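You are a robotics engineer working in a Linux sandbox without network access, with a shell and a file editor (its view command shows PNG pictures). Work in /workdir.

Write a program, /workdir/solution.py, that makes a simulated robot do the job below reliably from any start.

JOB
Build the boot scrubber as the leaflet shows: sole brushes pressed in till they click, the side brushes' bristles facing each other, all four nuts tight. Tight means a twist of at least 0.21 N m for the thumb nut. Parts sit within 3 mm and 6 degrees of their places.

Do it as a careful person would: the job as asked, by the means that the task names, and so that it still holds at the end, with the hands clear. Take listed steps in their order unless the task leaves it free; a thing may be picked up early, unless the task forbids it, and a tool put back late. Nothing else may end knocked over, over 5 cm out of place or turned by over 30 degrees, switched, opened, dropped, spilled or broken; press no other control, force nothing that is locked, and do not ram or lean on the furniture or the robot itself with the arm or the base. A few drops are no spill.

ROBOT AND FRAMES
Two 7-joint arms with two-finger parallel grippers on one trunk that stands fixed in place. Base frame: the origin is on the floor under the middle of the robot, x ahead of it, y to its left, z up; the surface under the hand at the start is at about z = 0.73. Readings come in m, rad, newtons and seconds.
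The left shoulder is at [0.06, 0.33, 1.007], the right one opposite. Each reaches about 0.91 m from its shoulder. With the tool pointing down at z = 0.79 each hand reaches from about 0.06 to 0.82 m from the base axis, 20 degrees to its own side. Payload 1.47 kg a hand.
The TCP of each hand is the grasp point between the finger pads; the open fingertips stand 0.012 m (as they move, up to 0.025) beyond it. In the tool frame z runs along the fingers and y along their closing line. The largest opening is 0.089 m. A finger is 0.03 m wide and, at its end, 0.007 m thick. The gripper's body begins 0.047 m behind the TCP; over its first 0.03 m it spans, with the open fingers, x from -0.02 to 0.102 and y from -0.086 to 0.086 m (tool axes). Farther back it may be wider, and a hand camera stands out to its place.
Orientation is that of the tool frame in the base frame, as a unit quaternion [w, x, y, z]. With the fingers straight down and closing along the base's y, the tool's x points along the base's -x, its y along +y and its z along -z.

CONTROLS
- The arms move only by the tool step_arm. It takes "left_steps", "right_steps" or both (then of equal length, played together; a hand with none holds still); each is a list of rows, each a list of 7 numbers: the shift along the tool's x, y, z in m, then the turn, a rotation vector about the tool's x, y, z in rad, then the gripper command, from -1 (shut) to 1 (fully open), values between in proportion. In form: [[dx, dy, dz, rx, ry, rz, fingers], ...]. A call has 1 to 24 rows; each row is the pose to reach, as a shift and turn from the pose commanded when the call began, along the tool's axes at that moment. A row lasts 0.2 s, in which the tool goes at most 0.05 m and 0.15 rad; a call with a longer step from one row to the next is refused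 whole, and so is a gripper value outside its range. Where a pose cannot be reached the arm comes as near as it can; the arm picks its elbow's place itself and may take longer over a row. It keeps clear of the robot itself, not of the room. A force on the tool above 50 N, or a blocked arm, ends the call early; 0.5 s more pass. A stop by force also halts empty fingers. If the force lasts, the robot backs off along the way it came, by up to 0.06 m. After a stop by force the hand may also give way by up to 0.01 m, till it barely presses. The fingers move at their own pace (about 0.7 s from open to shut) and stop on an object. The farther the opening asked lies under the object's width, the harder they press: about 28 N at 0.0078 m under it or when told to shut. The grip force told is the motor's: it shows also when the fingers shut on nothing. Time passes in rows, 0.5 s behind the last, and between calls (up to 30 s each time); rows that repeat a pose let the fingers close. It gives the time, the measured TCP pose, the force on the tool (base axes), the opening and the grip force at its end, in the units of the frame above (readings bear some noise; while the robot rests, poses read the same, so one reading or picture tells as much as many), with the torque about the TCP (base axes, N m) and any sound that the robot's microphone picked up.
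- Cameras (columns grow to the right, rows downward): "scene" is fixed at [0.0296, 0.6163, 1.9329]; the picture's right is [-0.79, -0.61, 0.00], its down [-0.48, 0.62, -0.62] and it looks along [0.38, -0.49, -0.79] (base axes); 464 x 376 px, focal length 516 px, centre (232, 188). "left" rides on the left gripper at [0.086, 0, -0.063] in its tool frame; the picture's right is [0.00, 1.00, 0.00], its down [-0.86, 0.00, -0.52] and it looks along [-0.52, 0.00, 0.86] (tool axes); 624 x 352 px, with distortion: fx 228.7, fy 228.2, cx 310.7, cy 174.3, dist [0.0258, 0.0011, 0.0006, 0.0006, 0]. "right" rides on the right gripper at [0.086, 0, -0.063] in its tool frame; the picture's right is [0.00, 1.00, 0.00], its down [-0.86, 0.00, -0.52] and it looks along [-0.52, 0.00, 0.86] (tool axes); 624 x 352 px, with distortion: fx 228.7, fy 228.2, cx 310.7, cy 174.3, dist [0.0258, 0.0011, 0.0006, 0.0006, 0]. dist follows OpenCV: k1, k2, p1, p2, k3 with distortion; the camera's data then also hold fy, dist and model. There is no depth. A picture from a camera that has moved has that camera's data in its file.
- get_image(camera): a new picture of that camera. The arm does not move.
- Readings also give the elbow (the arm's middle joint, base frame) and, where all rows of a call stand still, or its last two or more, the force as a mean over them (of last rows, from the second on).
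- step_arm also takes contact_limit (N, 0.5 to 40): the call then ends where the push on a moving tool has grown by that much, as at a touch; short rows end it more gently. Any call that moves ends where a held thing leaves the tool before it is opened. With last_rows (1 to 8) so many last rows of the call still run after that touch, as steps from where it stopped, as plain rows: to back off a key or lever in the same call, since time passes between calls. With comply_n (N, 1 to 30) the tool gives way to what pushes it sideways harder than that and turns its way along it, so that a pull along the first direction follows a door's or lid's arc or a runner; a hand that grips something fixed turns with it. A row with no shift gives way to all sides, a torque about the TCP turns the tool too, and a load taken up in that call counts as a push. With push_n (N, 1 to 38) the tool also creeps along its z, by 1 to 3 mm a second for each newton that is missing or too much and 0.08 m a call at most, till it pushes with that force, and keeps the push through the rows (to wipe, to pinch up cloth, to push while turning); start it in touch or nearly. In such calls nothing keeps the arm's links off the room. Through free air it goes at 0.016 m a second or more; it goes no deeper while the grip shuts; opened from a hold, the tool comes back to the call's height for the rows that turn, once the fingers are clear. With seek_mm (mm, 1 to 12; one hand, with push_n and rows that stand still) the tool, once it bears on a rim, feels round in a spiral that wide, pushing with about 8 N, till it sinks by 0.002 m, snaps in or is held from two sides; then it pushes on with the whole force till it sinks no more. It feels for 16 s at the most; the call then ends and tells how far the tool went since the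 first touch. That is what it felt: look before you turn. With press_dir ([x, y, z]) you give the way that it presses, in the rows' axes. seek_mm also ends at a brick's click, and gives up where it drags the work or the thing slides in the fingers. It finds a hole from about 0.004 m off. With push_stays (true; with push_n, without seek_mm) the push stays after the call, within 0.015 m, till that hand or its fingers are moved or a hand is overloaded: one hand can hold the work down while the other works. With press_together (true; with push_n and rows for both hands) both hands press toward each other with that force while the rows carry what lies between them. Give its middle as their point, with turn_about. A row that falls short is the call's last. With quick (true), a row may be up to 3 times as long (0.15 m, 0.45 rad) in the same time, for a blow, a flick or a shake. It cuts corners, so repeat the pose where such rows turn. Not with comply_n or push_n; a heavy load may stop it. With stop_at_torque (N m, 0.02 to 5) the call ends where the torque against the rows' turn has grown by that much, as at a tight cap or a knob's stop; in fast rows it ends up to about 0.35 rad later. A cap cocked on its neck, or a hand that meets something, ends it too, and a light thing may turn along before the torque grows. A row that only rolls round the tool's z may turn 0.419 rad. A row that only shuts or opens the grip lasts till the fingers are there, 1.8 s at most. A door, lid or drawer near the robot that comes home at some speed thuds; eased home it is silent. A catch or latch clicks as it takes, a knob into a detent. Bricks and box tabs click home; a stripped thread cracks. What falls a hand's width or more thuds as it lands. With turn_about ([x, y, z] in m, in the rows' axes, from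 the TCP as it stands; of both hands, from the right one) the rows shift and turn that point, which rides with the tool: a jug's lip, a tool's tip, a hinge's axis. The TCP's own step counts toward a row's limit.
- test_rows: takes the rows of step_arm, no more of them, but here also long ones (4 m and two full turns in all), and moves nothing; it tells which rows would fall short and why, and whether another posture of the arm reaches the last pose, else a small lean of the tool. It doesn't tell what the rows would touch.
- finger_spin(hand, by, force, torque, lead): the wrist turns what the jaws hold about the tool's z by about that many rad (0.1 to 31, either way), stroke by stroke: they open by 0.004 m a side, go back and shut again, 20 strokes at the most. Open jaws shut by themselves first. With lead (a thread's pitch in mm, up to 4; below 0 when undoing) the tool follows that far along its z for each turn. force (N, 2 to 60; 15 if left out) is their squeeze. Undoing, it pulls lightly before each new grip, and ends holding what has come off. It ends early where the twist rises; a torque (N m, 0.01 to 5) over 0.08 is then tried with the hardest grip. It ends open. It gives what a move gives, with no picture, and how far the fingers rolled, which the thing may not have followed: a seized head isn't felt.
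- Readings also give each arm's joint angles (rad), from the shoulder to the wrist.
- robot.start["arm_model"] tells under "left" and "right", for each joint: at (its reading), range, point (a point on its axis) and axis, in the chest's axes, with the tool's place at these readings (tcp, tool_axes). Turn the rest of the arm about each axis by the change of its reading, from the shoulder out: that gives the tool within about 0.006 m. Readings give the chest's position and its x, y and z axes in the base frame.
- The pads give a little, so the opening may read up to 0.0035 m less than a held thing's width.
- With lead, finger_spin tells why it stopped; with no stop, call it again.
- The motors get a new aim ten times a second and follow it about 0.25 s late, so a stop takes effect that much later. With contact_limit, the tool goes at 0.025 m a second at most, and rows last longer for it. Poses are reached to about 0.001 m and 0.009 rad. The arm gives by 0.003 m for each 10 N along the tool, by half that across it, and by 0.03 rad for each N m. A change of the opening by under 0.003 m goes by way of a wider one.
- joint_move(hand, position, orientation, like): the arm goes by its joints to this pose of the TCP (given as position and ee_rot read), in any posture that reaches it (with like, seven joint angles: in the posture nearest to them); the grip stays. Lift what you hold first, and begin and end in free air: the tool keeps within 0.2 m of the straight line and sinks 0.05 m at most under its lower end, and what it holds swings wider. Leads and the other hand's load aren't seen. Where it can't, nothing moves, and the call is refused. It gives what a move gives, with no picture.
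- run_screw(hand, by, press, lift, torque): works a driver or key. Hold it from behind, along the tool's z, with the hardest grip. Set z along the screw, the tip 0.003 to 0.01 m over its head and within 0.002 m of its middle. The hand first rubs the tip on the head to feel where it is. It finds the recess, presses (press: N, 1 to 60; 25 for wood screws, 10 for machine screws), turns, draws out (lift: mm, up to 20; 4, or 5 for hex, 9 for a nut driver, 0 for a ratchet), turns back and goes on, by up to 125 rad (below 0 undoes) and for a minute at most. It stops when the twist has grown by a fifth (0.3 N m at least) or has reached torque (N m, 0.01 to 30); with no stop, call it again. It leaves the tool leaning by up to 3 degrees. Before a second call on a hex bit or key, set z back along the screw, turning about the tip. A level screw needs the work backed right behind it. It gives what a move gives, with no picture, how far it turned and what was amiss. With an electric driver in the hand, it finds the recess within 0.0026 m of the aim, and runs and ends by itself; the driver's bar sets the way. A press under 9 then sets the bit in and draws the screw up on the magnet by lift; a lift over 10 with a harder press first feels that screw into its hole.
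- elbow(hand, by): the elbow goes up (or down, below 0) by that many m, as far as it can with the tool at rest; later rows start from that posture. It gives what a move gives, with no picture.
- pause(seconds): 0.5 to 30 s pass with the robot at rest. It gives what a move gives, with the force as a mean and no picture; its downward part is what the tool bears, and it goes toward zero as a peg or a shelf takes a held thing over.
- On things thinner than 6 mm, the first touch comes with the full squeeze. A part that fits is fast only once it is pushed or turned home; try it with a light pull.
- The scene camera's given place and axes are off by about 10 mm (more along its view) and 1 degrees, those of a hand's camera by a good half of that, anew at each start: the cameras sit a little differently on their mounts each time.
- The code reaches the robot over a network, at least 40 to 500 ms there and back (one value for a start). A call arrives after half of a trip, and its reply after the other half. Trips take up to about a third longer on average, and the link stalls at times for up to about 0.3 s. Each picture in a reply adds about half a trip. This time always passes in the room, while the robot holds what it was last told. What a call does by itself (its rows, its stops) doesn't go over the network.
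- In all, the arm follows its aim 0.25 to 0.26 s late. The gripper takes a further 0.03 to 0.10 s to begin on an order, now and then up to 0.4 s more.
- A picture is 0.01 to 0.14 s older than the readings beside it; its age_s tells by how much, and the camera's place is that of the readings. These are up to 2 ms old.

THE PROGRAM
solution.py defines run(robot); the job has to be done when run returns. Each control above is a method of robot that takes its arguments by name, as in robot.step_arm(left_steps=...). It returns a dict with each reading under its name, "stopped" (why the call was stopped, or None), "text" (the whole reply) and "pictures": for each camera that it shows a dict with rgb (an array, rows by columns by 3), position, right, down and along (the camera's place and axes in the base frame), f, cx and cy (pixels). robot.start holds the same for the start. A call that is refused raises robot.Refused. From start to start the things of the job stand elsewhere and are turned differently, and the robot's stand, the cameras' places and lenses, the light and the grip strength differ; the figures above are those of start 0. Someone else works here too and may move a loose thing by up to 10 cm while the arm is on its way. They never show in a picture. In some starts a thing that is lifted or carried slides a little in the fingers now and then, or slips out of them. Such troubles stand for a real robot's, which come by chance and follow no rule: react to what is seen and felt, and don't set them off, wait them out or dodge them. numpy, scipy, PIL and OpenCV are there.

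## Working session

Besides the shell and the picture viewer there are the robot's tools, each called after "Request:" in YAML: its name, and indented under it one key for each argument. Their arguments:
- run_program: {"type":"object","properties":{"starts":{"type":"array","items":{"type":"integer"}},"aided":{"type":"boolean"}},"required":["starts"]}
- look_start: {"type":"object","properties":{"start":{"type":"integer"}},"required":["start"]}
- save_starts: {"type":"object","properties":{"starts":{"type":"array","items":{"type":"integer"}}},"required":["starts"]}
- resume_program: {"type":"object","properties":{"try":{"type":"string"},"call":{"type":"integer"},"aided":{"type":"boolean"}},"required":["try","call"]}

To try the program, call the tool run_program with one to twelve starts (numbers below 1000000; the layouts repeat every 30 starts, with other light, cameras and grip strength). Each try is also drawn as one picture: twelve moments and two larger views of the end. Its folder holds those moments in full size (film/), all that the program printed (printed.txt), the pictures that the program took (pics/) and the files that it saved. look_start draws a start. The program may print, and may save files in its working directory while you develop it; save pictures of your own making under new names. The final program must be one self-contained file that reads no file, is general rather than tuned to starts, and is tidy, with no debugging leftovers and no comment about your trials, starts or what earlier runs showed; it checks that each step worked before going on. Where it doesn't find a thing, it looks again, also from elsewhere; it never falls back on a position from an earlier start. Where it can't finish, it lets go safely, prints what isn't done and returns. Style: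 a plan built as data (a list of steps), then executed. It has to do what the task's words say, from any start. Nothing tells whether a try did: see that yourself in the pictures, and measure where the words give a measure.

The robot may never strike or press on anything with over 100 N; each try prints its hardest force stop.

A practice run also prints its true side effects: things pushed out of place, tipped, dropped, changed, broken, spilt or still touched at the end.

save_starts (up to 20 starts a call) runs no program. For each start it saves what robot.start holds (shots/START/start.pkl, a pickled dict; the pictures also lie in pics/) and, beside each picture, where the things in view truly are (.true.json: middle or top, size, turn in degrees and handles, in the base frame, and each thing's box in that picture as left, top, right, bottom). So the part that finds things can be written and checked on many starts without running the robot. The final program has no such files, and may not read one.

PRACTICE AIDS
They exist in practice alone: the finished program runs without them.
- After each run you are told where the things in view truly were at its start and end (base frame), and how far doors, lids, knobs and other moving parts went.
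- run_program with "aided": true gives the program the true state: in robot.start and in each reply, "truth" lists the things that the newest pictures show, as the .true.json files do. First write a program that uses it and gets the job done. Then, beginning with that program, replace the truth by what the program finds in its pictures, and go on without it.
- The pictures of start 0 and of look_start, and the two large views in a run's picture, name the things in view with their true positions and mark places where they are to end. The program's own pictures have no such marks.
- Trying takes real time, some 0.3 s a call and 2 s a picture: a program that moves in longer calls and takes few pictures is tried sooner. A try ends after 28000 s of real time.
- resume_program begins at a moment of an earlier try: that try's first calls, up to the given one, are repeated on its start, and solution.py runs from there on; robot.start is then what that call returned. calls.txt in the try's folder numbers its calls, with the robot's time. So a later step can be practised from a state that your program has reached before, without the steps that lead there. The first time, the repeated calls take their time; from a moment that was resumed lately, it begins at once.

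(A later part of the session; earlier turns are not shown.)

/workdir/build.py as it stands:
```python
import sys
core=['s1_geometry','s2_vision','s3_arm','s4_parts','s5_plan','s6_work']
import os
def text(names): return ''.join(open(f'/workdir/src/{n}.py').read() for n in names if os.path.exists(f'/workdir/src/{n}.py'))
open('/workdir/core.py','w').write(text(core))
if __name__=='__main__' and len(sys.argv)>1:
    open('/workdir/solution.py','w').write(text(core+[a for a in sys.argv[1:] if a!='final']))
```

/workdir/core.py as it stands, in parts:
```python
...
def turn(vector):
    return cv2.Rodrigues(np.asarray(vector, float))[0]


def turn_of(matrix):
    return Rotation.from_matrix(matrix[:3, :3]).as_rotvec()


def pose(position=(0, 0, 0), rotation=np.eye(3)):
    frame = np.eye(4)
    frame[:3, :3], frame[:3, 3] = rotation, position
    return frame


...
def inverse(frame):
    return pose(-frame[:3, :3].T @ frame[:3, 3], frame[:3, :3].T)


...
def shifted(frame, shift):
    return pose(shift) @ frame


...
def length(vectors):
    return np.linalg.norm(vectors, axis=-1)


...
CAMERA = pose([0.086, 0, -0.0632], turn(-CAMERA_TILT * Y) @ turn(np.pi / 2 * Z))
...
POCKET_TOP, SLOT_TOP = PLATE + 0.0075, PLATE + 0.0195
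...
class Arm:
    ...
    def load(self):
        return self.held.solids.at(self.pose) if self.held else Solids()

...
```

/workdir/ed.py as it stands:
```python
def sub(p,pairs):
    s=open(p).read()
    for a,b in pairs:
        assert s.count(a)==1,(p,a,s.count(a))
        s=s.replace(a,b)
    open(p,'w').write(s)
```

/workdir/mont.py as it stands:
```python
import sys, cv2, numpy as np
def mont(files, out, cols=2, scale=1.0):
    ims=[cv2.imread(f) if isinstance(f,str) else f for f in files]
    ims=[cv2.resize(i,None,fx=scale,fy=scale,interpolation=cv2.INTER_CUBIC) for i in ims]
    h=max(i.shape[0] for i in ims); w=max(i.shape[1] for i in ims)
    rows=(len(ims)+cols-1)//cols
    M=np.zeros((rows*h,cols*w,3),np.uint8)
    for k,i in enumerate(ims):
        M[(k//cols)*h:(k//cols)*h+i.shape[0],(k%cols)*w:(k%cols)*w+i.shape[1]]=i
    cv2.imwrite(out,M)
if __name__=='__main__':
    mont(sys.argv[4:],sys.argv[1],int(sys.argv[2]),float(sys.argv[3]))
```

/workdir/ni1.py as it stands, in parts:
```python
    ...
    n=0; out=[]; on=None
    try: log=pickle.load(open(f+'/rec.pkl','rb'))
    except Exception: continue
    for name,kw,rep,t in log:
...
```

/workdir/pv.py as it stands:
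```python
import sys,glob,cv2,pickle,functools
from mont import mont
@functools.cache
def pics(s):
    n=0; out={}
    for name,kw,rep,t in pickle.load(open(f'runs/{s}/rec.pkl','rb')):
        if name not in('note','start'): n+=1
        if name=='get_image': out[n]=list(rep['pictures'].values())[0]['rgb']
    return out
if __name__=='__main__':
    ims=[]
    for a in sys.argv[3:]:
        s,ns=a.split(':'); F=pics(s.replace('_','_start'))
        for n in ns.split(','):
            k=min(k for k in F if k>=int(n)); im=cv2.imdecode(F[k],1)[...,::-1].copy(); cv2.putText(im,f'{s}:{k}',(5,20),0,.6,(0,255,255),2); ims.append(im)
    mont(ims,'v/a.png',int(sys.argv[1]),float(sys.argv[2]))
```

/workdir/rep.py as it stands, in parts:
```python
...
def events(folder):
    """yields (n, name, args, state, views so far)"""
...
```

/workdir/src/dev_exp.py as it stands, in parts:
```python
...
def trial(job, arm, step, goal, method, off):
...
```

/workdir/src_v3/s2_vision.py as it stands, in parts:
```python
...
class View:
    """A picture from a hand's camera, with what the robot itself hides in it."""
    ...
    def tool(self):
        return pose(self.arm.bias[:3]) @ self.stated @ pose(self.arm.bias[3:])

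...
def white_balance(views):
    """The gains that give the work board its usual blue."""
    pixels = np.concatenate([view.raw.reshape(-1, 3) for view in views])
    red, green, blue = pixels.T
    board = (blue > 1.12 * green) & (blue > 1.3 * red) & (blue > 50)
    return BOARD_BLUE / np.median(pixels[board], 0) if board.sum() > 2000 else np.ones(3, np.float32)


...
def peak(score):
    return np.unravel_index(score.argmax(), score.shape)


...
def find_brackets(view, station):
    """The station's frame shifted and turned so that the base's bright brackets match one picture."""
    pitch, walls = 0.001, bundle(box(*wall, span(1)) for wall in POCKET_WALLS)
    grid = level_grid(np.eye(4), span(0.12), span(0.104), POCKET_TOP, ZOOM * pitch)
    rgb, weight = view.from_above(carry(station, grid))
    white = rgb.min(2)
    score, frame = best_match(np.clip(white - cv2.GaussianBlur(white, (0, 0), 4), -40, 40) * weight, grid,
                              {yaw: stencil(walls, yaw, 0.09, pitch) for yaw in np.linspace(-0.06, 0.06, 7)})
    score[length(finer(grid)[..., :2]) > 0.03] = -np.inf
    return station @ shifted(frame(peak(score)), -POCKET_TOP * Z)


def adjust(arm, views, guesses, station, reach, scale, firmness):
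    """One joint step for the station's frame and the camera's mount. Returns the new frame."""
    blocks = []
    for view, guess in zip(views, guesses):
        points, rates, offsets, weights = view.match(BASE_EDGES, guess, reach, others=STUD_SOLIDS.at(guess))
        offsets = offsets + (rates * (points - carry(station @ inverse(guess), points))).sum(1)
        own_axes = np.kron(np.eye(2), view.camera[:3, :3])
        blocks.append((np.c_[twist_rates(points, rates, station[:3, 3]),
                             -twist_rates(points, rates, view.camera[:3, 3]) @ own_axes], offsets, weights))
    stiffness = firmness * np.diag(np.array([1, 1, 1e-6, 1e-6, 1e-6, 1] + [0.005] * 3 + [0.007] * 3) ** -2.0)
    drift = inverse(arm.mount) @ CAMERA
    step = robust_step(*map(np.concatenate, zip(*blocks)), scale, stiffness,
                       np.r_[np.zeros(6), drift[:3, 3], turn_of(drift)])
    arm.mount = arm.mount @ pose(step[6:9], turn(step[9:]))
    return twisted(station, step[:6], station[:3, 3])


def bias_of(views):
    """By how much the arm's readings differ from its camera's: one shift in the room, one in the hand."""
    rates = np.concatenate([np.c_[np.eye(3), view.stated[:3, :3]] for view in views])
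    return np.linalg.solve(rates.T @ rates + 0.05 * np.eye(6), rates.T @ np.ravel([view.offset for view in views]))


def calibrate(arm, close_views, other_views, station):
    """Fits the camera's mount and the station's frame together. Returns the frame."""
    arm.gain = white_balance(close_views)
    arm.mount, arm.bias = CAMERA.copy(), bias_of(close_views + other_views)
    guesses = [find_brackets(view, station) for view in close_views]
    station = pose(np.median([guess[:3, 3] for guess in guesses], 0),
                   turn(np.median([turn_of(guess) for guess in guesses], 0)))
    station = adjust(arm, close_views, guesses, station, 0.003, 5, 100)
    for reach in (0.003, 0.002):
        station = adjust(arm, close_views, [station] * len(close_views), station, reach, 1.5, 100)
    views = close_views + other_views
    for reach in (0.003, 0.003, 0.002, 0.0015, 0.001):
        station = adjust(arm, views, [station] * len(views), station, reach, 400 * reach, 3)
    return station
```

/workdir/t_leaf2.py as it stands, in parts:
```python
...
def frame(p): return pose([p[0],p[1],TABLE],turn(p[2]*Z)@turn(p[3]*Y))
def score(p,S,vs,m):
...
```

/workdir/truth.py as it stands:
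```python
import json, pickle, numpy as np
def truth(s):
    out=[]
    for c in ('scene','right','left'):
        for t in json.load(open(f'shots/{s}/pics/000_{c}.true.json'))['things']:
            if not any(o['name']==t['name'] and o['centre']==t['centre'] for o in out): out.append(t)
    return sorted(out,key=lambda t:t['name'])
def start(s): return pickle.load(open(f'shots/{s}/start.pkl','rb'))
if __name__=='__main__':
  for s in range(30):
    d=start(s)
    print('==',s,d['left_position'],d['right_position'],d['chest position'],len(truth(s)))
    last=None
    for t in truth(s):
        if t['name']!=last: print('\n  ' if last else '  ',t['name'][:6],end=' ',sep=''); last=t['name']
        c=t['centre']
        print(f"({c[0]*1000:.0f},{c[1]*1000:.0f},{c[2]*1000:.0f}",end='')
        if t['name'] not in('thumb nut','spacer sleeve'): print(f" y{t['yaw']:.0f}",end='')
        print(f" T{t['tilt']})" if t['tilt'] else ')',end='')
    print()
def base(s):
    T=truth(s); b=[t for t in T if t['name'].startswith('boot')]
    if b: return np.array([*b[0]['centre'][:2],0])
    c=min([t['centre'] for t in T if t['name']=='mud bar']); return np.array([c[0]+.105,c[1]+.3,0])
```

Request:
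run_program:
  starts: [0,2,27,22]
  aided: true

```text
start 0: the program ran to its end; ended at 601 s after 220 calls; force stops 0; side effects: none; picture: runs/014_start0/film.png
truly, at the start (base frame, m): spacer sleeve middle [0.369, 0.091, 0.764], turned -116.0 degrees; spacer sleeve middle [0.36, 0.04, 0.764], turned 126.0 degrees; spacer sleeve middle [0.7, 0.249, 0.764], turned 79.0 degrees; spacer sleeve middle [0.581, 0.184, 0.764], turned 35.0 degrees; side brush middle [0.598, -0.285, 0.762], turned 0.0 degrees; mud bar middle [0.46, -0.305, 0.766], turned -90.0 degrees; side brush middle [0.748, -0.34, 0.755], turned 173.0 degrees; mud bar middle [0.53, -0.305, 0.766], turned -90.0 degrees; sole brush middle [0.48, 0.275, 0.762], turned -90.0 degrees; sole brush middle [0.565, 0.275, 0.762], turned -90.0 degrees; sole brush middle [0.65, 0.275, 0.762], turned -90.0 degrees; thumb nut middle [0.394, -0.468, 0.738], turned 166.0 degrees; thumb nut middle [0.466, -0.165, 0.75], turned -122.0 degrees; thumb nut middle [0.415, -0.191, 0.75], turned 0.0 degrees; thumb nut middle [0.407, -0.35, 0.75], turned 51.0 degrees; boot scrubber base middle [0.565, -0.005, 0.796], turned -90.0 degrees
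truly, at the end (base frame, m): spacer sleeve middle [0.369, 0.091, 0.764], turned -116.0 degrees; spacer sleeve middle [0.36, 0.04, 0.764], turned 126.0 degrees; spacer sleeve middle [0.7, 0.249, 0.764], turned 79.0 degrees; spacer sleeve middle [0.581, 0.184, 0.764], turned 35.0 degrees; side brush middle [0.633, -0.244, 0.762], turned 0.0 degrees; mud bar middle [0.391, -0.064, 0.766], turned -90.0 degrees; side brush middle [0.748, -0.34, 0.755], turned 174.0 degrees; mud bar middle [0.53, -0.305, 0.766], turned -90.0 degrees; sole brush middle [0.48, 0.275, 0.762], turned -90.0 degrees; sole brush middle [0.565, 0.275, 0.762], turned -90.0 degrees; sole brush middle [0.65, 0.275, 0.762], turned -90.0 degrees; thumb nut middle [0.394, -0.468, 0.738], turned 166.0 degrees; thumb nut middle [0.466, -0.165, 0.75], turned -122.0 degrees; thumb nut middle [0.415, -0.191, 0.75], turned 0.0 degrees; thumb nut middle [0.407, -0.35, 0.75], turned 51.0 degrees; boot scrubber base middle [0.565, -0.005, 0.796], turned -90.0 degrees
mud  M0 OK  12s s19.1 m0.0(0N 0.04) s0.0 tilt [0]
mud  M1 OK  12s s18.9 m1.5(1N 0.07) s0.2 tilt [0]
mud  M2 OK  13s s8.5 m0.0(2N 0.37) s0.0 tilt [0]
mud  M1 OK  12s s18.8 m0.1(4N 0.21) s0.1 tilt [0]
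mud  M2 OK  14s s6.4 m0.1(1N 0.21) s0.1 tilt [0]
mud  M0 OK  12s s19.6 m0.3(0N 0.05) s0.3 tilt [0]
mud  M2 OK  18s s20.3 m15.1(1N 0.12) s13.6 m0.1(2N 0.05) s0.1 tilt [0]
mud  M0 OK  11s s18.9 m0.1(1N 0.05) s0.1 tilt [0]
mud  M1 OK  11s s20.4 m2.8(2N 0.12) s1.7 tilt [1]
side M0 OK  24s s54.0 m37.4(3N 0.02) s37.4 m-11.3(0N 0.02) s-0.8 tilt [2]
side M1 OK  29s s40.1 m35.7(3N 0.14) s31.5 m7.8(3N 0.24) s5.9 m-18.9(2N 0.18) s-16.3 tilt [0]
side M2 OK  20s s52.7 m35.9(2N 0.09) s29.5 m4.6(2N 0.11) s-0.2 tilt [0]
side M1 OK  15s s-0.8 tilt [1]
side M2 OK  23s s5.2 m-15.1(2N 0.16) s-0.6 tilt [1]
side M0 OK  15s s-1.3 tilt [0]
side M2 OK  22s s40.1 m17.0(2N 0.06) s12.7 m-12.4(2N 0.05) s-10.8 tilt [0]
side M0 OK  34s s38.9 m-37.7(11N 0.85) s-37.7 tilt [0]
side M1 OK  26s s49.1 m32.9(4N 0.08) s30.8 m13.2(4N 0.15) s12.2 m-5.9(3N 0.12) s-5.5 tilt [0]
clock 601.4 wall 1051

start 2: the program ran to its end; ended at 686 s after 221 calls; force stops 0; side effects: none; picture: runs/014_start2/film.png
truly, at the start (base frame, m): spacer sleeve middle [0.239, 0.251, 0.752], turned 11.0 degrees; spacer sleeve middle [0.344, 0.02, 0.764], turned 2.0 degrees; spacer sleeve middle [0.567, 0.041, 0.764], turned 79.0 degrees; spacer sleeve middle [0.327, 0.061, 0.764], turned -92.0 degrees; side brush middle [0.498, -0.435, 0.762], turned 0.0 degrees; mud bar middle [0.36, -0.455, 0.766], turned -90.0 degrees; side brush middle [0.667, -0.491, 0.757], turned -126.0 degrees; mud bar middle [0.43, -0.455, 0.766], turned -90.0 degrees; sole brush middle [0.38, 0.125, 0.762], turned -90.0 degrees; sole brush middle [0.449, 0.023, 0.762], turned -6.0 degrees; sole brush middle [0.578, 0.087, 0.762], turned 178.0 degrees; thumb nut middle [0.44, -0.317, 0.75], turned -77.0 degrees; thumb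 nut middle [0.265, -0.517, 0.75], turned -48.0 degrees; thumb nut middle [0.533, -0.564, 0.75], turned -77.0 degrees; thumb nut middle [0.384, -0.319, 0.75], turned -72.0 degrees; boot scrubber base middle [0.465, -0.155, 0.796], turned -90.0 degrees
truly, at the end (base frame, m): spacer sleeve middle [0.239, 0.251, 0.752], turned 11.0 degrees; spacer sleeve middle [0.344, 0.02, 0.764], turned 2.0 degrees; spacer sleeve middle [0.567, 0.041, 0.764], turned 79.0 degrees; spacer sleeve middle [0.327, 0.061, 0.764], turned -92.0 degrees; side brush middle [0.466, 0.233, 0.762], turned 90.0 degrees; mud bar middle [0.289, -0.095, 0.766], turned 90.0 degrees; side brush middle [0.668, -0.491, 0.757], turned -126.0 degrees; mud bar middle [0.43, -0.455, 0.766], turned -90.0 degrees; sole brush middle [0.38, 0.125, 0.762], turned -90.0 degrees; sole brush middle [0.449, 0.023, 0.762], turned -6.0 degrees; sole brush middle [0.578, 0.087, 0.762], turned 178.0 degrees; thumb nut middle [0.44, -0.317, 0.75], turned -77.0 degrees; thumb nut middle [0.265, -0.517, 0.75], turned -48.0 degrees; thumb nut middle [0.533, -0.564, 0.75], turned -77.0 degrees; thumb nut middle [0.384, -0.319, 0.75], turned -72.0 degrees; boot scrubber base middle [0.465, -0.155, 0.796], turned -90.0 degrees
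mud  M0 OK  13s s19.0 m-0.1(0N 0.04) s-0.1 tilt [0]
mud  M1 OK  14s s16.8 m-0.4(0N 0.17) s-0.4 tilt [0]
mud  M2 OK  14s s19.7 m6.1(1N 0.05) s0.1 tilt [0]
mud  M1 OK  13s s18.3 m-0.0(1N 0.05) s-0.0 tilt [0]
mud  M2 OK  13s s18.9 m0.1(1N 0.36) s-0.0 tilt [0]
mud  M0 OK  14s s18.9 m0.1(1N 0.04) s0.1 tilt [1]
mud  M2 OK  9s s-0.0 tilt [0]
mud  M0 OK  10s s0.1 tilt [0]
mud  M1 OK  13s s19.1 m1.1(3N 0.08) s0.1 tilt [0]
side M0 OK  22s s48.3 m-5.9(1N 0.04) s-1.0 tilt [0]
side M1 OK  24s s41.6 m35.5(3N 0.18) s28.7 m11.3(2N 0.20) s2.4 tilt [1]
side M2 OK  24s s41.8 m36.0(2N 0.19) s19.0 m0.1(2N 0.17) s-1.5 tilt [0]
side M1 OK  30s s44.2 m38.9(3N 0.15) s38.7 m34.8(2N 0.08) s25.1 m2.3(2N 0.03) s-1.2 tilt [1]
side M2 OK  20s s40.4 m26.0(1N 0.12) s0.1 tilt [1]
side M0 OK  22s s40.0 m-7.1(1N 0.21) s-5.4 tilt [1]
side M2 OK  25s s40.8 m26.8(2N 0.08) s17.7 m-2.2(2N 0.02) s-2.1 tilt [1]
side M0 OK  36s s55.2 m39.9(0N 0.03) s10.8 m-37.7(1N 0.07) s-1.2 tilt [0]
side M1 OK  36s s54.2 m38.9(3N 0.08) s38.6 m33.6(2N 0.13) s27.0 m14.7(4N 0.14) s11.1 m0.1(4N 0.13) s-1.3 tilt [1]
clock 686.0 wall 1096

start 27: the program ran to its end; ended at 1179 s after 365 calls; force stops 0; side effects: none; picture: runs/014_start27/film.png
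truly, at the start (base frame, m): spacer sleeve middle [0.301, 0.034, 0.764], turned 116.0 degrees; spacer sleeve middle [0.285, 0.142, 0.764], turned 33.0 degrees; spacer sleeve middle [0.486, 0.226, 0.764], turned 40.0 degrees; spacer sleeve middle [0.354, 0.219, 0.764], turned 80.0 degrees; side brush middle [0.498, -0.235, 0.762], turned 0.0 degrees; mud bar middle [0.36, -0.255, 0.766], turned -90.0 degrees; side brush middle [0.675, -0.262, 0.756], turned -45.0 degrees; mud bar middle [0.43, -0.255, 0.766], turned -90.0 degrees; sole brush middle [0.38, 0.325, 0.762], turned -90.0 degrees; sole brush middle [0.465, 0.325, 0.762], turned -90.0 degrees; sole brush middle [0.55, 0.325, 0.762], turned -90.0 degrees; thumb nut middle [0.386, -0.125, 0.75], turned -2.0 degrees; thumb nut middle [0.234, -0.145, 0.744], turned 92.0 degrees; thumb nut middle [0.267, -0.281, 0.75], turned 43.0 degrees; thumb nut middle [0.358, -0.411, 0.738], turned 55.0 degrees; boot scrubber base middle [0.465, 0.045, 0.796], turned -90.0 degrees
truly, at the end (base frame, m): spacer sleeve middle [0.301, 0.034, 0.764], turned 116.0 degrees; spacer sleeve middle [0.285, 0.142, 0.764], turned 33.0 degrees; spacer sleeve middle [0.486, 0.226, 0.764], turned 40.0 degrees; spacer sleeve middle [0.354, 0.219, 0.764], turned 80.0 degrees; side brush middle [0.536, -0.194, 0.762], turned 0.0 degrees; mud bar middle [0.29, -0.103, 0.766], turned -89.0 degrees; side brush middle [0.677, -0.262, 0.756], turned -45.0 degrees; mud bar middle [0.431, -0.255, 0.766], turned -90.0 degrees; sole brush middle [0.38, 0.325, 0.762], turned -90.0 degrees; sole brush middle [0.465, 0.325, 0.762], turned -90.0 degrees; sole brush middle [0.55, 0.325, 0.762], turned -90.0 degrees; thumb nut middle [0.386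, -0.125, 0.75], turned -2.0 degrees; thumb nut middle [0.234, -0.145, 0.744], turned 92.0 degrees; thumb nut middle [0.268, -0.281, 0.75], turned 43.0 degrees; boot scrubber base middle [0.465, 0.045, 0.796], turned -90.0 degrees; blue work board middle [0.43, 0.045, 0.743], turned -90.0 degrees
Looking again: the two cameras disagree about the base.
Looking again: the scrubber's base is not in sight.
mud  M0 BAD 105s s6.6 m6.3(1N 0.75) s6.3 m6.5(2N 0.17) s6.5 m6.4(2N 0.09) s6.4 m6.2(2N 0.29) s6.3 m6.5(1N 0.69) s6.3 m6.1(1N 0.50) tilt [1]
mud  M1 BAD 44s s26.4 m6.5(3N 0.13) s6.5 m6.4(4N 0.18) s6.4 m6.4(2N 0.15) s6.3 m6.3(3N 0.13) s6.3 m6.2(3N 0.16) s6.3 m6.2(4N 0.16) tilt [0]
mud  M2 BAD 44s s24.7 m6.6(1N 0.11) s6.5 m6.4(3N 0.28) s6.2 m6.1(2N 0.29) s6.2 m6.1(3N 0.08) s6.1 m6.1(2N 0.08) s6.1 m6.1(2N 0.05) tilt [0]
mud  M1 BAD 44s s24.5 m6.3(3N 0.12) s6.3 m6.3(3N 0.08) s6.3 m6.3(4N 0.15) s6.3 m6.3(4N 0.10) s6.3 m6.3(4N 0.12) s6.3 m6.3(3N 0.09) tilt [1]
mud  M2 BAD 43s s25.6 m7.4(1N 0.04) s6.5 m6.1(0N 0.12) s6.2 m6.0(1N 0.06) s6.1 m6.0(1N 0.18) s6.1 m6.0(1N 0.12) s6.0 m5.9(2N 0.34) tilt [0]
mud  M0 BAD 95s s5.9 m8.7(0N 0.29) s6.8 m5.9(1N 0.84) s5.8 m6.6(3N 0.82) s6.6 m7.5(1N 0.85) s7.5 m6.7(2N 0.77) s6.4 m6.1(2N 0.89) tilt [0]
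mud  M2 BAD 44s s23.5 m11.1(1N 0.06) s9.2 m8.5(2N 0.27) s6.4 m6.3(1N 0.14) s6.3 m6.2(2N 0.35) s6.2 m6.2(1N 0.18) s6.3 m6.1(1N 0.14) tilt [0]
mud  M0 BAD 89s s25.7 m6.0(1N 0.02) s6.1 m6.5(4N 0.86) s6.5 m6.5(3N 0.56) s6.5 m6.6(2N 0.81) s6.6 m6.6(1N 0.31) s6.6 m6.8(4N 0.78) tilt [0]
mud  M1 BAD 44s s26.8 m23.6(2N 0.14) s23.6 m23.4(2N 0.10) s23.5 m23.0(1N 0.24) s22.6 m23.0(3N 0.20) s22.8 m22.9(2N 0.05) s22.4 m22.3(1N 0.21) tilt [4]
side M0 OK  21s s40.0 m-11.9(1N 0.08) s-0.7 tilt [3]
side M1 OK  18s s40.2 m13.7(3N 0.17) s-1.3 tilt [1]
side M2 OK  19s s52.4 m28.4(4N 0.13) s24.1 m-0.9(2N 0.12) s-0.9 tilt [0]
side M1 BAD 45s s53.5 m43.8(2N 0.09) s40.7 m39.8(4N 0.04) s39.8 m39.8(4N 0.08) s39.8 m39.8(7N 0.12) s39.8 m39.8(5N 0.08) s39.8 m39.8(3N 0.06) tilt [0]
side M2 OK  41s s54.3 m43.9(2N 0.10) s41.2 m39.3(2N 0.31) s38.0 m37.6(3N 0.30) s36.6 m22.9(1N 0.03) s15.8 m5.0(2N 0.11) s-1.7 tilt [2]
side M0 OK  20s s58.7 m-4.0(0N 0.08) s-0.8 tilt [1]
side M2 OK  16s s-0.7 tilt [0]
side M0 OK  15s s-1.7 tilt [0]
side M1 OK  15s s-1.8 tilt [0]
clock 1178.6 wall 2410

start 22: the program ran to its end; ended at 591 s after 210 calls; force stops 0; side effects: none; picture: runs/014_start22/film.png
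truly, at the start (base frame, m): spacer sleeve middle [0.647, 0.32, 0.764], turned 131.0 degrees; spacer sleeve middle [0.452, 0.241, 0.764], turned -140.0 degrees; spacer sleeve middle [0.282, 0.407, 0.752], turned -24.0 degrees; spacer sleeve middle [0.288, 0.292, 0.752], turned 163.0 degrees; side brush middle [0.548, -0.185, 0.762], turned 0.0 degrees; mud bar middle [0.41, -0.205, 0.766], turned -90.0 degrees; side brush middle [0.677, -0.247, 0.76], turned 43.0 degrees; mud bar middle [0.48, -0.205, 0.766], turned -90.0 degrees; sole brush middle [0.43, 0.375, 0.762], turned -90.0 degrees; sole brush middle [0.33, 0.159, 0.762], turned -87.0 degrees; sole brush middle [0.536, 0.291, 0.762], turned -72.0 degrees; thumb nut middle [0.409, -0.074, 0.75], turned 35.0 degrees; thumb nut middle [0.409, -0.362, 0.738], turned -28.0 degrees; thumb nut middle [0.301, -0.178, 0.75], turned -77.0 degrees; thumb nut middle [0.372, -0.251, 0.75], turned -143.0 degrees; boot scrubber base middle [0.515, 0.095, 0.796], turned -90.0 degrees
truly, at the end (base frame, m): spacer sleeve middle [0.647, 0.32, 0.764], turned 131.0 degrees; spacer sleeve middle [0.452, 0.241, 0.764], turned -140.0 degrees; spacer sleeve middle [0.282, 0.407, 0.752], turned -24.0 degrees; spacer sleeve middle [0.288, 0.292, 0.752], turned 163.0 degrees; side brush middle [0.547, -0.185, 0.762], turned 0.0 degrees; mud bar middle [0.41, -0.205, 0.766], turned -90.0 degrees; side brush middle [0.677, -0.246, 0.76], turned 42.0 degrees; mud bar middle [0.34, -0.025, 0.766], turned -90.0 degrees; sole brush middle [0.43, 0.375, 0.762], turned -90.0 degrees; sole brush middle [0.33, 0.159, 0.762], turned -87.0 degrees; sole brush middle [0.536, 0.291, 0.762], turned -72.0 degrees; thumb nut middle [0.409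, -0.074, 0.75], turned 35.0 degrees; thumb nut middle [0.409, -0.362, 0.738], turned -28.0 degrees; thumb nut middle [0.301, -0.178, 0.75], turned -77.0 degrees; thumb nut middle [0.372, -0.251, 0.75], turned -143.0 degrees; boot scrubber leaflet middle [0.828, 0.102, 0.863], turned -94.0 degrees
mud  M0 OK  8s s0.0 tilt [0]
mud  M1 OK  12s s18.3 m0.2(1N 0.15) s0.2 tilt [0]
mud  M2 OK  8s s0.6 tilt [0]
mud  M1 OK  8s s0.6 tilt [0]
mud  M2 OK  8s s0.5 tilt [0]
mud  M0 OK  8s s0.4 tilt [0]
mud  M2 OK  8s s0.6 tilt [0]
mud  M0 OK  29s s18.7 m0.2(4N 0.12) s0.2 tilt [0]
mud  M1 OK  11s s18.0 m0.2(2N 0.07) s0.2 tilt [0]
side M0 OK  19s s50.7 m-28.9(0N 0.01) s-24.1 tilt [1]
side M1 OK  31s s52.4 m40.1(2N 0.28) s39.7 m39.3(3N 0.06) s33.8 m16.7(4N 0.08) s15.0 m-0.4(4N 0.15) s-1.7 tilt [0]
side M2 OK  15s s-1.6 tilt [1]
side M1 OK  17s s22.2 m-2.0(2N 0.28) s-2.4 tilt [1]
side M2 OK  22s s39.9 m9.1(2N 0.07) s6.4 m-19.2(4N 0.01) s-15.6 tilt [0]
side M0 OK  15s s-0.3 tilt [0]
side M2 OK  21s s53.3 m39.0(2N 0.19) s39.1 m19.3(1N 0.03) s-1.3 tilt [0]
side M0 OK  19s s39.7 m-10.7(2N 0.22) s-12.0 tilt [2]
side M1 OK  23s s39.0 m28.9(2N 0.08) s15.4 m-7.7(3N 0.08) s-5.9 tilt [0]
clock 590.5 wall 923
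```

```bash
cd /workdir; export OMP_NUM_THREADS=1 OPENBLAS_NUM_THREADS=1; cat off.py | head -40; cat > t12.py <<'E'
from rep import *
from truth import base
import core,sys
ev,views,arms=events('runs/'+sys.argv[1]); s=int(sys.argv[1].split('start')[1])
for e in ev:
    if e[1][1:] in('find_station','circle_base','tour'): print(e[0],e[1],e[4],None if e[3]['station'] is None else (e[3]['station'][:3,3]*1e3).round(1),[ (a['mount'][:3,3]*1e3).round(1) for a in e[3]['arms']] if 'station' in e[1] else '')
    if e[1]=='<find_station': break
print(base(s%30))
E
python t12.py 014_start27
```

```text
import build
from core import *
import pickle,glob,time
from mont import mont
np.set_printoptions(suppress=True,linewidth=200,precision=4)
def load(folder):
    log=pickle.load(open(f'{folder}/rec.pkl','rb'))
    for name,kw,rep,t in log:
        for p in rep.get('pictures',{}).values(): p['rgb']=cv2.imdecode(p['rgb'],1)
    return log
def views_of(folder):
    log=load(folder)
    class R: start=log[0][2]
    arms=[Arm(R,n) for n in ('left','right')]; out=[]; tag='start'
    for i,(name,kw,rep,t) in enumerate(log):
        if name=='note': tag=kw[0]; continue
        if 'left_position' in rep:
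            for a in arms: a.read(rep)
        for a in arms:
            if a.name in rep['pictures']:
                v=View(a,rep['pictures'][a.name],arms[0].solids()+arms[1].solids()); v.tag=tag; v.truth=rep.get('truth'); v.i=i; v.gap=a.gap; out.append(v)
    for a in arms:
        a.gain=white_balance([v for v in out if v.arm is a and v.tag in('cal','start')])
    View.rgb=property(lambda v:v.raw*v.arm.gain)
    return arms,out,log
def draw(v,items,scale=2,reach=.002):
    im=cv2.resize(np.clip(v.rgb,0,255).astype('u1')[...,::-1],None,fx=scale,fy=scale,interpolation=cv2.INTER_CUBIC)
    for edges,T,own,others in items:
        P,g,o,w=v.match(edges,T,reach,own,others)
        if not len(P): continue
        for u,oo in zip(v.project(P)[0],o):
            cv2.circle(im,tuple(np.round(((u+.5)*scale-.5)*16).astype(int)),12,(0,0,255) if np.isnan(oo) else (0,255,0) if abs(oo)<1 else (0,255,255),-1,cv2.LINE_AA,4)
    return im
def wire(im,v,solids,scale=2,col=(255,0,255)):
    for F,h in zip(solids.frames,solids.halves):
        C=np.array(list(itertools.product((-1,1),repeat=3)))
        for a,b in itertools.combinations(C,2):
            if np.abs(a-b).sum()==2:
                u,ok=v.project(carry(F,np.linspace(a,b,8)*h))
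                for k in range(7):
0 >find_station 2 None [array([ 86. ,   0. , -63.2]), array([ 86. ,   0. , -63.2])]
0 >circle_base 2 [468.  46.  -0.] 
11 <circle_base 6 [468.  46.  -0.] 
11 >tour 6 [468.  46.  -0.] 
21 <tour 11 [468.  46.  -0.] 
21 >circle_base 11 [468.  46.  -0.] 
30 <circle_base 15 [468.  46.  -0.] 
30 >tour 15 [468.  46.  -0.] 
40 <tour 20 [468.  46.  -0.] 
40 !find_station 20 [468.  46.  -0.] [array([ 83.4,  -2.4, -55.8]), array([ 89.8,  -0.6, -63.8])]
50 >find_station 24 [468.  46.  -0.] [array([ 83.4,  -2.4, -55.8]), array([ 89.8,  -0.6, -63.8])]
50 !find_station 24 None [array([ 83.4,  -2.4, -55.8]), array([ 89.8,  -0.6, -63.8])]
60 >find_station 28 None [array([ 83.4,  -2.4, -55.8]), array([ 89.8,  -0.6, -63.8])]
60 >circle_base 28 [468.  46.  -0.] 
69 <circle_base 32 [468.  46.  -0.] 
69 >tour 32 [468.  46.  -0.] 
79 <tour 37 [468.  46.  -0.] 
79 >circle_base 37 [468.  46.  -0.] 
88 <circle_base 41 [468.  46.  -0.] 
88 >tour 41 [468.  46.  -0.] 
98 <tour 46 [468.  46.  -0.] 
98 <find_station 46 [464.9  45.1   0. ] [array([ 78. ,  -0.6, -47.9]), array([ 89.3,  -0.5, -64.2])]
[0.465 0.045 0.   ]
```

```bash
cd /workdir; export OMP_NUM_THREADS=1 OPENBLAS_NUM_THREADS=1; cat > t13.py <<'E'
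from rep import *
import os
D=[]; C={}
for f in sorted(glob.glob('runs/01[0-4]_*')):
    log=pickle.load(open(f+'/rec.pkl','rb'))
    st=[kw[2] for name,kw,rep,t in log if name=='note' and kw[0]=='<find_station']
    if not st: continue
    s=int(f.split('start')[1])
    if s in C: continue
    C[s]=1
    for a in st[0]['arms']:
        d=inverse(CAMERA)@a['mount']; D.append(np.r_[s,d[:3,3]*1e3,turn_of(d)*1e3])
D=np.array(D); print(len(D),'sd',D[:,1:].std(0).round(1),'max',np.abs(D[:,1:]).max(0).round(1))
print(D[np.argsort(-np.abs(D[:,3]))[:6]].round(1))
E
python t13.py; python pv.py 4 0.6 014_27:3,6,8,11,43,45,48,50
```

```text
Traceback (most recent call last):
  File "/workdir/t13.py", line 5, in <module>
    log=pickle.load(open(f+'/rec.pkl','rb'))
EOFError: Ran out of input
```

View /workdir/v/a.png

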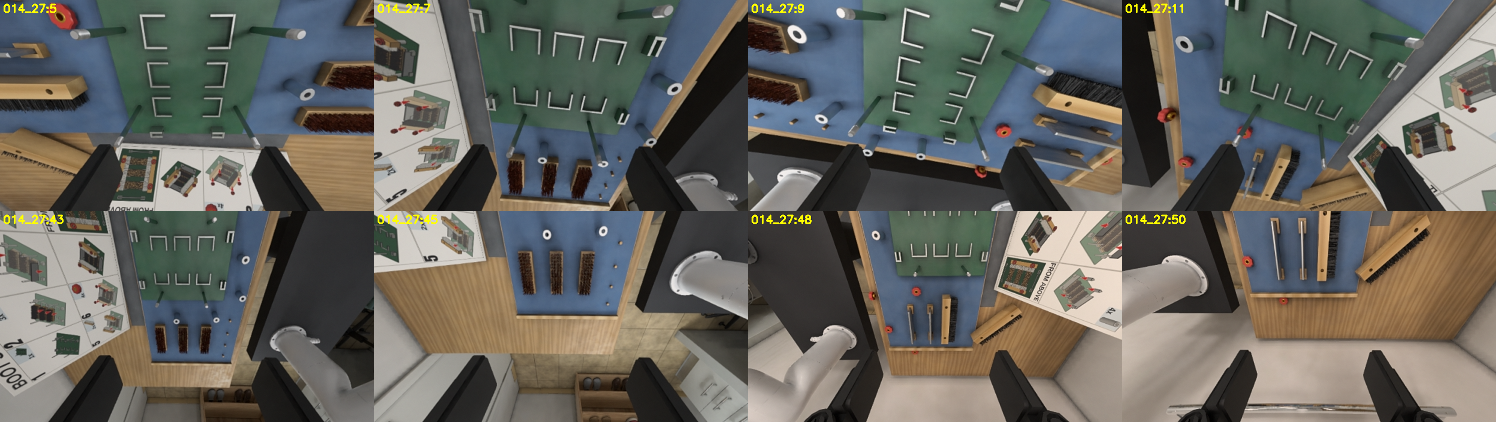

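```bash
cd /workdir; export OMP_NUM_THREADS=1 OPENBLAS_NUM_THREADS=1; sed -i "s/^    log=pickle.load(open(f+'\/rec.pkl','rb'))/    if os.path.getsize(f+'\/rec.pkl')<1000: continue\n&/" t13.py; python t13.py; df -h /workdir | tail -1; du -sh runs
```

```text
/dev/vda        252G  4.4G   77G   6% /
2.8G	runsTraceback (most recent call last):
  File "/workdir/t13.py", line 6, in <module>
    log=pickle.load(open(f+'/rec.pkl','rb'))
EOFError: Ran out of input
```

```bash
cd /workdir; export OMP_NUM_THREADS=1 OPENBLAS_NUM_THREADS=1; python - <<'E'
from ed import sub
sub('t13.py',[("    log=pickle.load(open(f+'/rec.pkl','rb'))","    try: log=pickle.load(open(f+'/rec.pkl','rb'))\n    except Exception: continue")])
E
python t13.py
```

```text
46 sd [3.9 2.9 6.4 5.5 5.6 6. ] max [ 8.7  7.6 17.3 12.3 13.6 18.2]
[[ 27.   -0.6  -1.1  17.3   4.   -4.8  -8. ]
 [ 25.   -6.2   3.   17.1  -1.6  -9.2  -4.6]
 [ 14.   -0.9  -6.7 -12.4  -4.5   6.4  -2.4]
 [ 13.   -0.6   0.5 -12.2  -4.5   1.8   5.3]
 [ 40.    3.6   2.   10.4   9.1  -9.8  -4.2]
 [ 19.    2.1  -2.1   9.7 -12.3   2.4  -4.7]]
```

```bash
cd /workdir; export OMP_NUM_THREADS=1 OPENBLAS_NUM_THREADS=1; python - <<'E'
from ed import sub
sub('src/s2_vision.py',[
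('''    """The station's frame shifted and turned so that the base's bright brackets match one picture."""''',
 '''    """How well the base's bright brackets can be matched in one picture, and the station's frame for that."""'''),
('''    return station @ shifted(frame(peak(score)), -POCKET_TOP * Z)''','''    return score.max(), station @ shifted(frame(peak(score)), -POCKET_TOP * Z)'''),
('''def adjust(arm, views, guesses, station, reach, scale, firmness):
    """One joint step for the station's frame and the camera's mount. Returns the new frame."""''',
'''def adjust(arm, views, guesses, station, mount, reach, scale, firmness):
    """One joint step for the station's frame and the camera, which is near `mount`. Returns the new frame."""'''),
('''[0.005] * 3 + [0.007] * 3) ** -2.0)
    drift = inverse(arm.mount) @ CAMERA''','''[0.005] * 3 + [0.007] * 3) ** -2.0)
    drift = inverse(arm.mount) @ mount'''),
('''    arm.gain = white_balance(close_views)
    arm.mount, arm.bias = CAMERA.copy(), bias_of(close_views + other_views)
    guesses = [find_brackets(view, station) for view in close_views]
''','''    arm.gain, arm.bias, trials = white_balance(close_views), bias_of(close_views + other_views), []
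    for depth in np.linspace(-0.024, 0.024, 9):
        arm.mount = CAMERA @ pose(depth * Z)
        scores, guesses = zip(*(find_brackets(view, station) for view in close_views))
        trials.append((sum(scores), arm.mount, guesses))
    _, mount, guesses = max(trials, key=lambda trial: trial[0])
    arm.mount = mount
'''),
('close_views, guesses, station, 0.003, 5, 100)','close_views, guesses, station, mount, 0.003, 5, 100)'),
('[station] * len(close_views), station, reach, 1.5, 100)','[station] * len(close_views), station, mount, reach, 1.5, 100)'),
('[station] * len(views), station, reach, 400 * reach, 3)','[station] * len(views), station, mount, reach, 400 * reach, 3)'),
])
E
cat > t_cal2.py <<'E'
from rep import *
from truth import base
import sys,copy
rng=np.random.default_rng(int(sys.argv[1]))
for f in sys.argv[2:]:
    ev,views,arms=events('runs/'+f); s=int(f.split('start')[1])
    good=[e for e in ev if e[1]=='<find_station'][0][3]
    c=[e[4] for e in ev if e[1] in('<circle_base',)][:2]; t=[e[4] for e in ev if e[1]=='<tour'][:2]
    S0=[e for e in ev if e[1]=='>circle_base'][0][3]['station']; out=[]
    for i,a in enumerate(arms):
        lo=2 if i==0 else t[0]; close=views[lo:c[i]]; wide=views[c[i]:t[i]]+[views[i]]
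        true=good['arms'][i]['mount']; st=[v.stated for v in close+wide]
        for k in range(4):
            # k=0: as recorded; else the true mount is replaced by a random one, 2.5 sigma wide
            want=true if k==0 else CAMERA@pose(rng.uniform(-1,1,3)*[.009,.009,.024],turn(rng.uniform(-1,1,3)*.016))
            D=true@inverse(want)
            import core
            View.camera=property(lambda v:v.tool@D@v.arm.mount)
            t0=time.time(); S=calibrate(a,close,wide,S0)
            e=inverse(want)@a.mount
            out.append('%.1f/%.1f'%(length(S[:2,3]-base(s%30)[:2])*1e3,length(e[:3,3])*1e3))
        out.append('|')
    print(f,' '.join(out),'%.1fs'%(time.time()-t0),flush=True)
E
python build.py; (python t_cal2.py 1 014_start27 013_start13 013_start15 013_start16 013_start23 013_start32 013_start34 011_start25 > /tmp/a.txt &  python t_cal2.py 2 013_start40 013_start52 013_start55 013_start57 013_start59 013_start6 014_start22 011_start14 > /tmp/b.txt; wait); cat /tmp/a.txt /tmp/b.txt
```

```text
Still running in the background as job /tmp/bash_jobs.1000/6a6093cb998f (pid 7772).
```

```bash
cat /tmp/a.txt /tmp/b.txt; ps aux | grep t_cal2 | head; free -m
```

```text
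014_start27 0.2/0.9 0.2/1.0 0.2/0.9 0.2/0.9 | 0.2/0.6 0.2/0.5 0.2/0.6 0.2/0.6 | 27.2s
013_start13 0.0/0.0 0.1/0.1 0.0/0.1 0.0/0.2 | 0.2/0.0 0.2/0.1 0.2/0.0 0.2/0.2 | 25.9s
013_start15 0.6/0.0 0.6/0.1 0.6/0.0 0.6/0.1 | 0.7/0.0 0.6/0.5 0.7/0.1 0.6/0.2 | 25.4s
013_start16 0.5/0.0 0.5/0.3 0.5/0.1 0.5/0.1 | 0.6/0.0 0.6/0.0 0.6/0.1 0.6/0.1 | 26.1s
013_start40 0.7/0.0 0.7/0.3 0.7/0.1 0.7/0.2 | 0.6/0.0 0.6/0.2 0.6/0.1 0.6/0.1 | 27.6s
013_start52 0.4/0.0 0.4/0.1 0.4/0.1 0.4/0.0 | 0.2/0.0 0.2/0.3 0.2/0.0 0.2/0.2 | 24.8s
013_start55 0.3/0.0 0.3/0.1 0.3/0.0 0.3/0.1 | 0.5/0.0 0.5/0.2 0.5/0.2 0.5/0.1 | 25.5s
013_start57 0.2/0.0 0.2/0.1 0.2/0.1 0.2/0.1 | 0.2/0.0 0.2/0.1 0.2/0.1 0.2/0.2 | 26.0s
agent     7930  0.0  0.0   4320  2660 ?        S    04:11   0:00 grep t_cal2
               total        used        free      shared  buff/cache   available
Mem:            3987         861        2966          13         391        3126
Swap:              0           0           0
```

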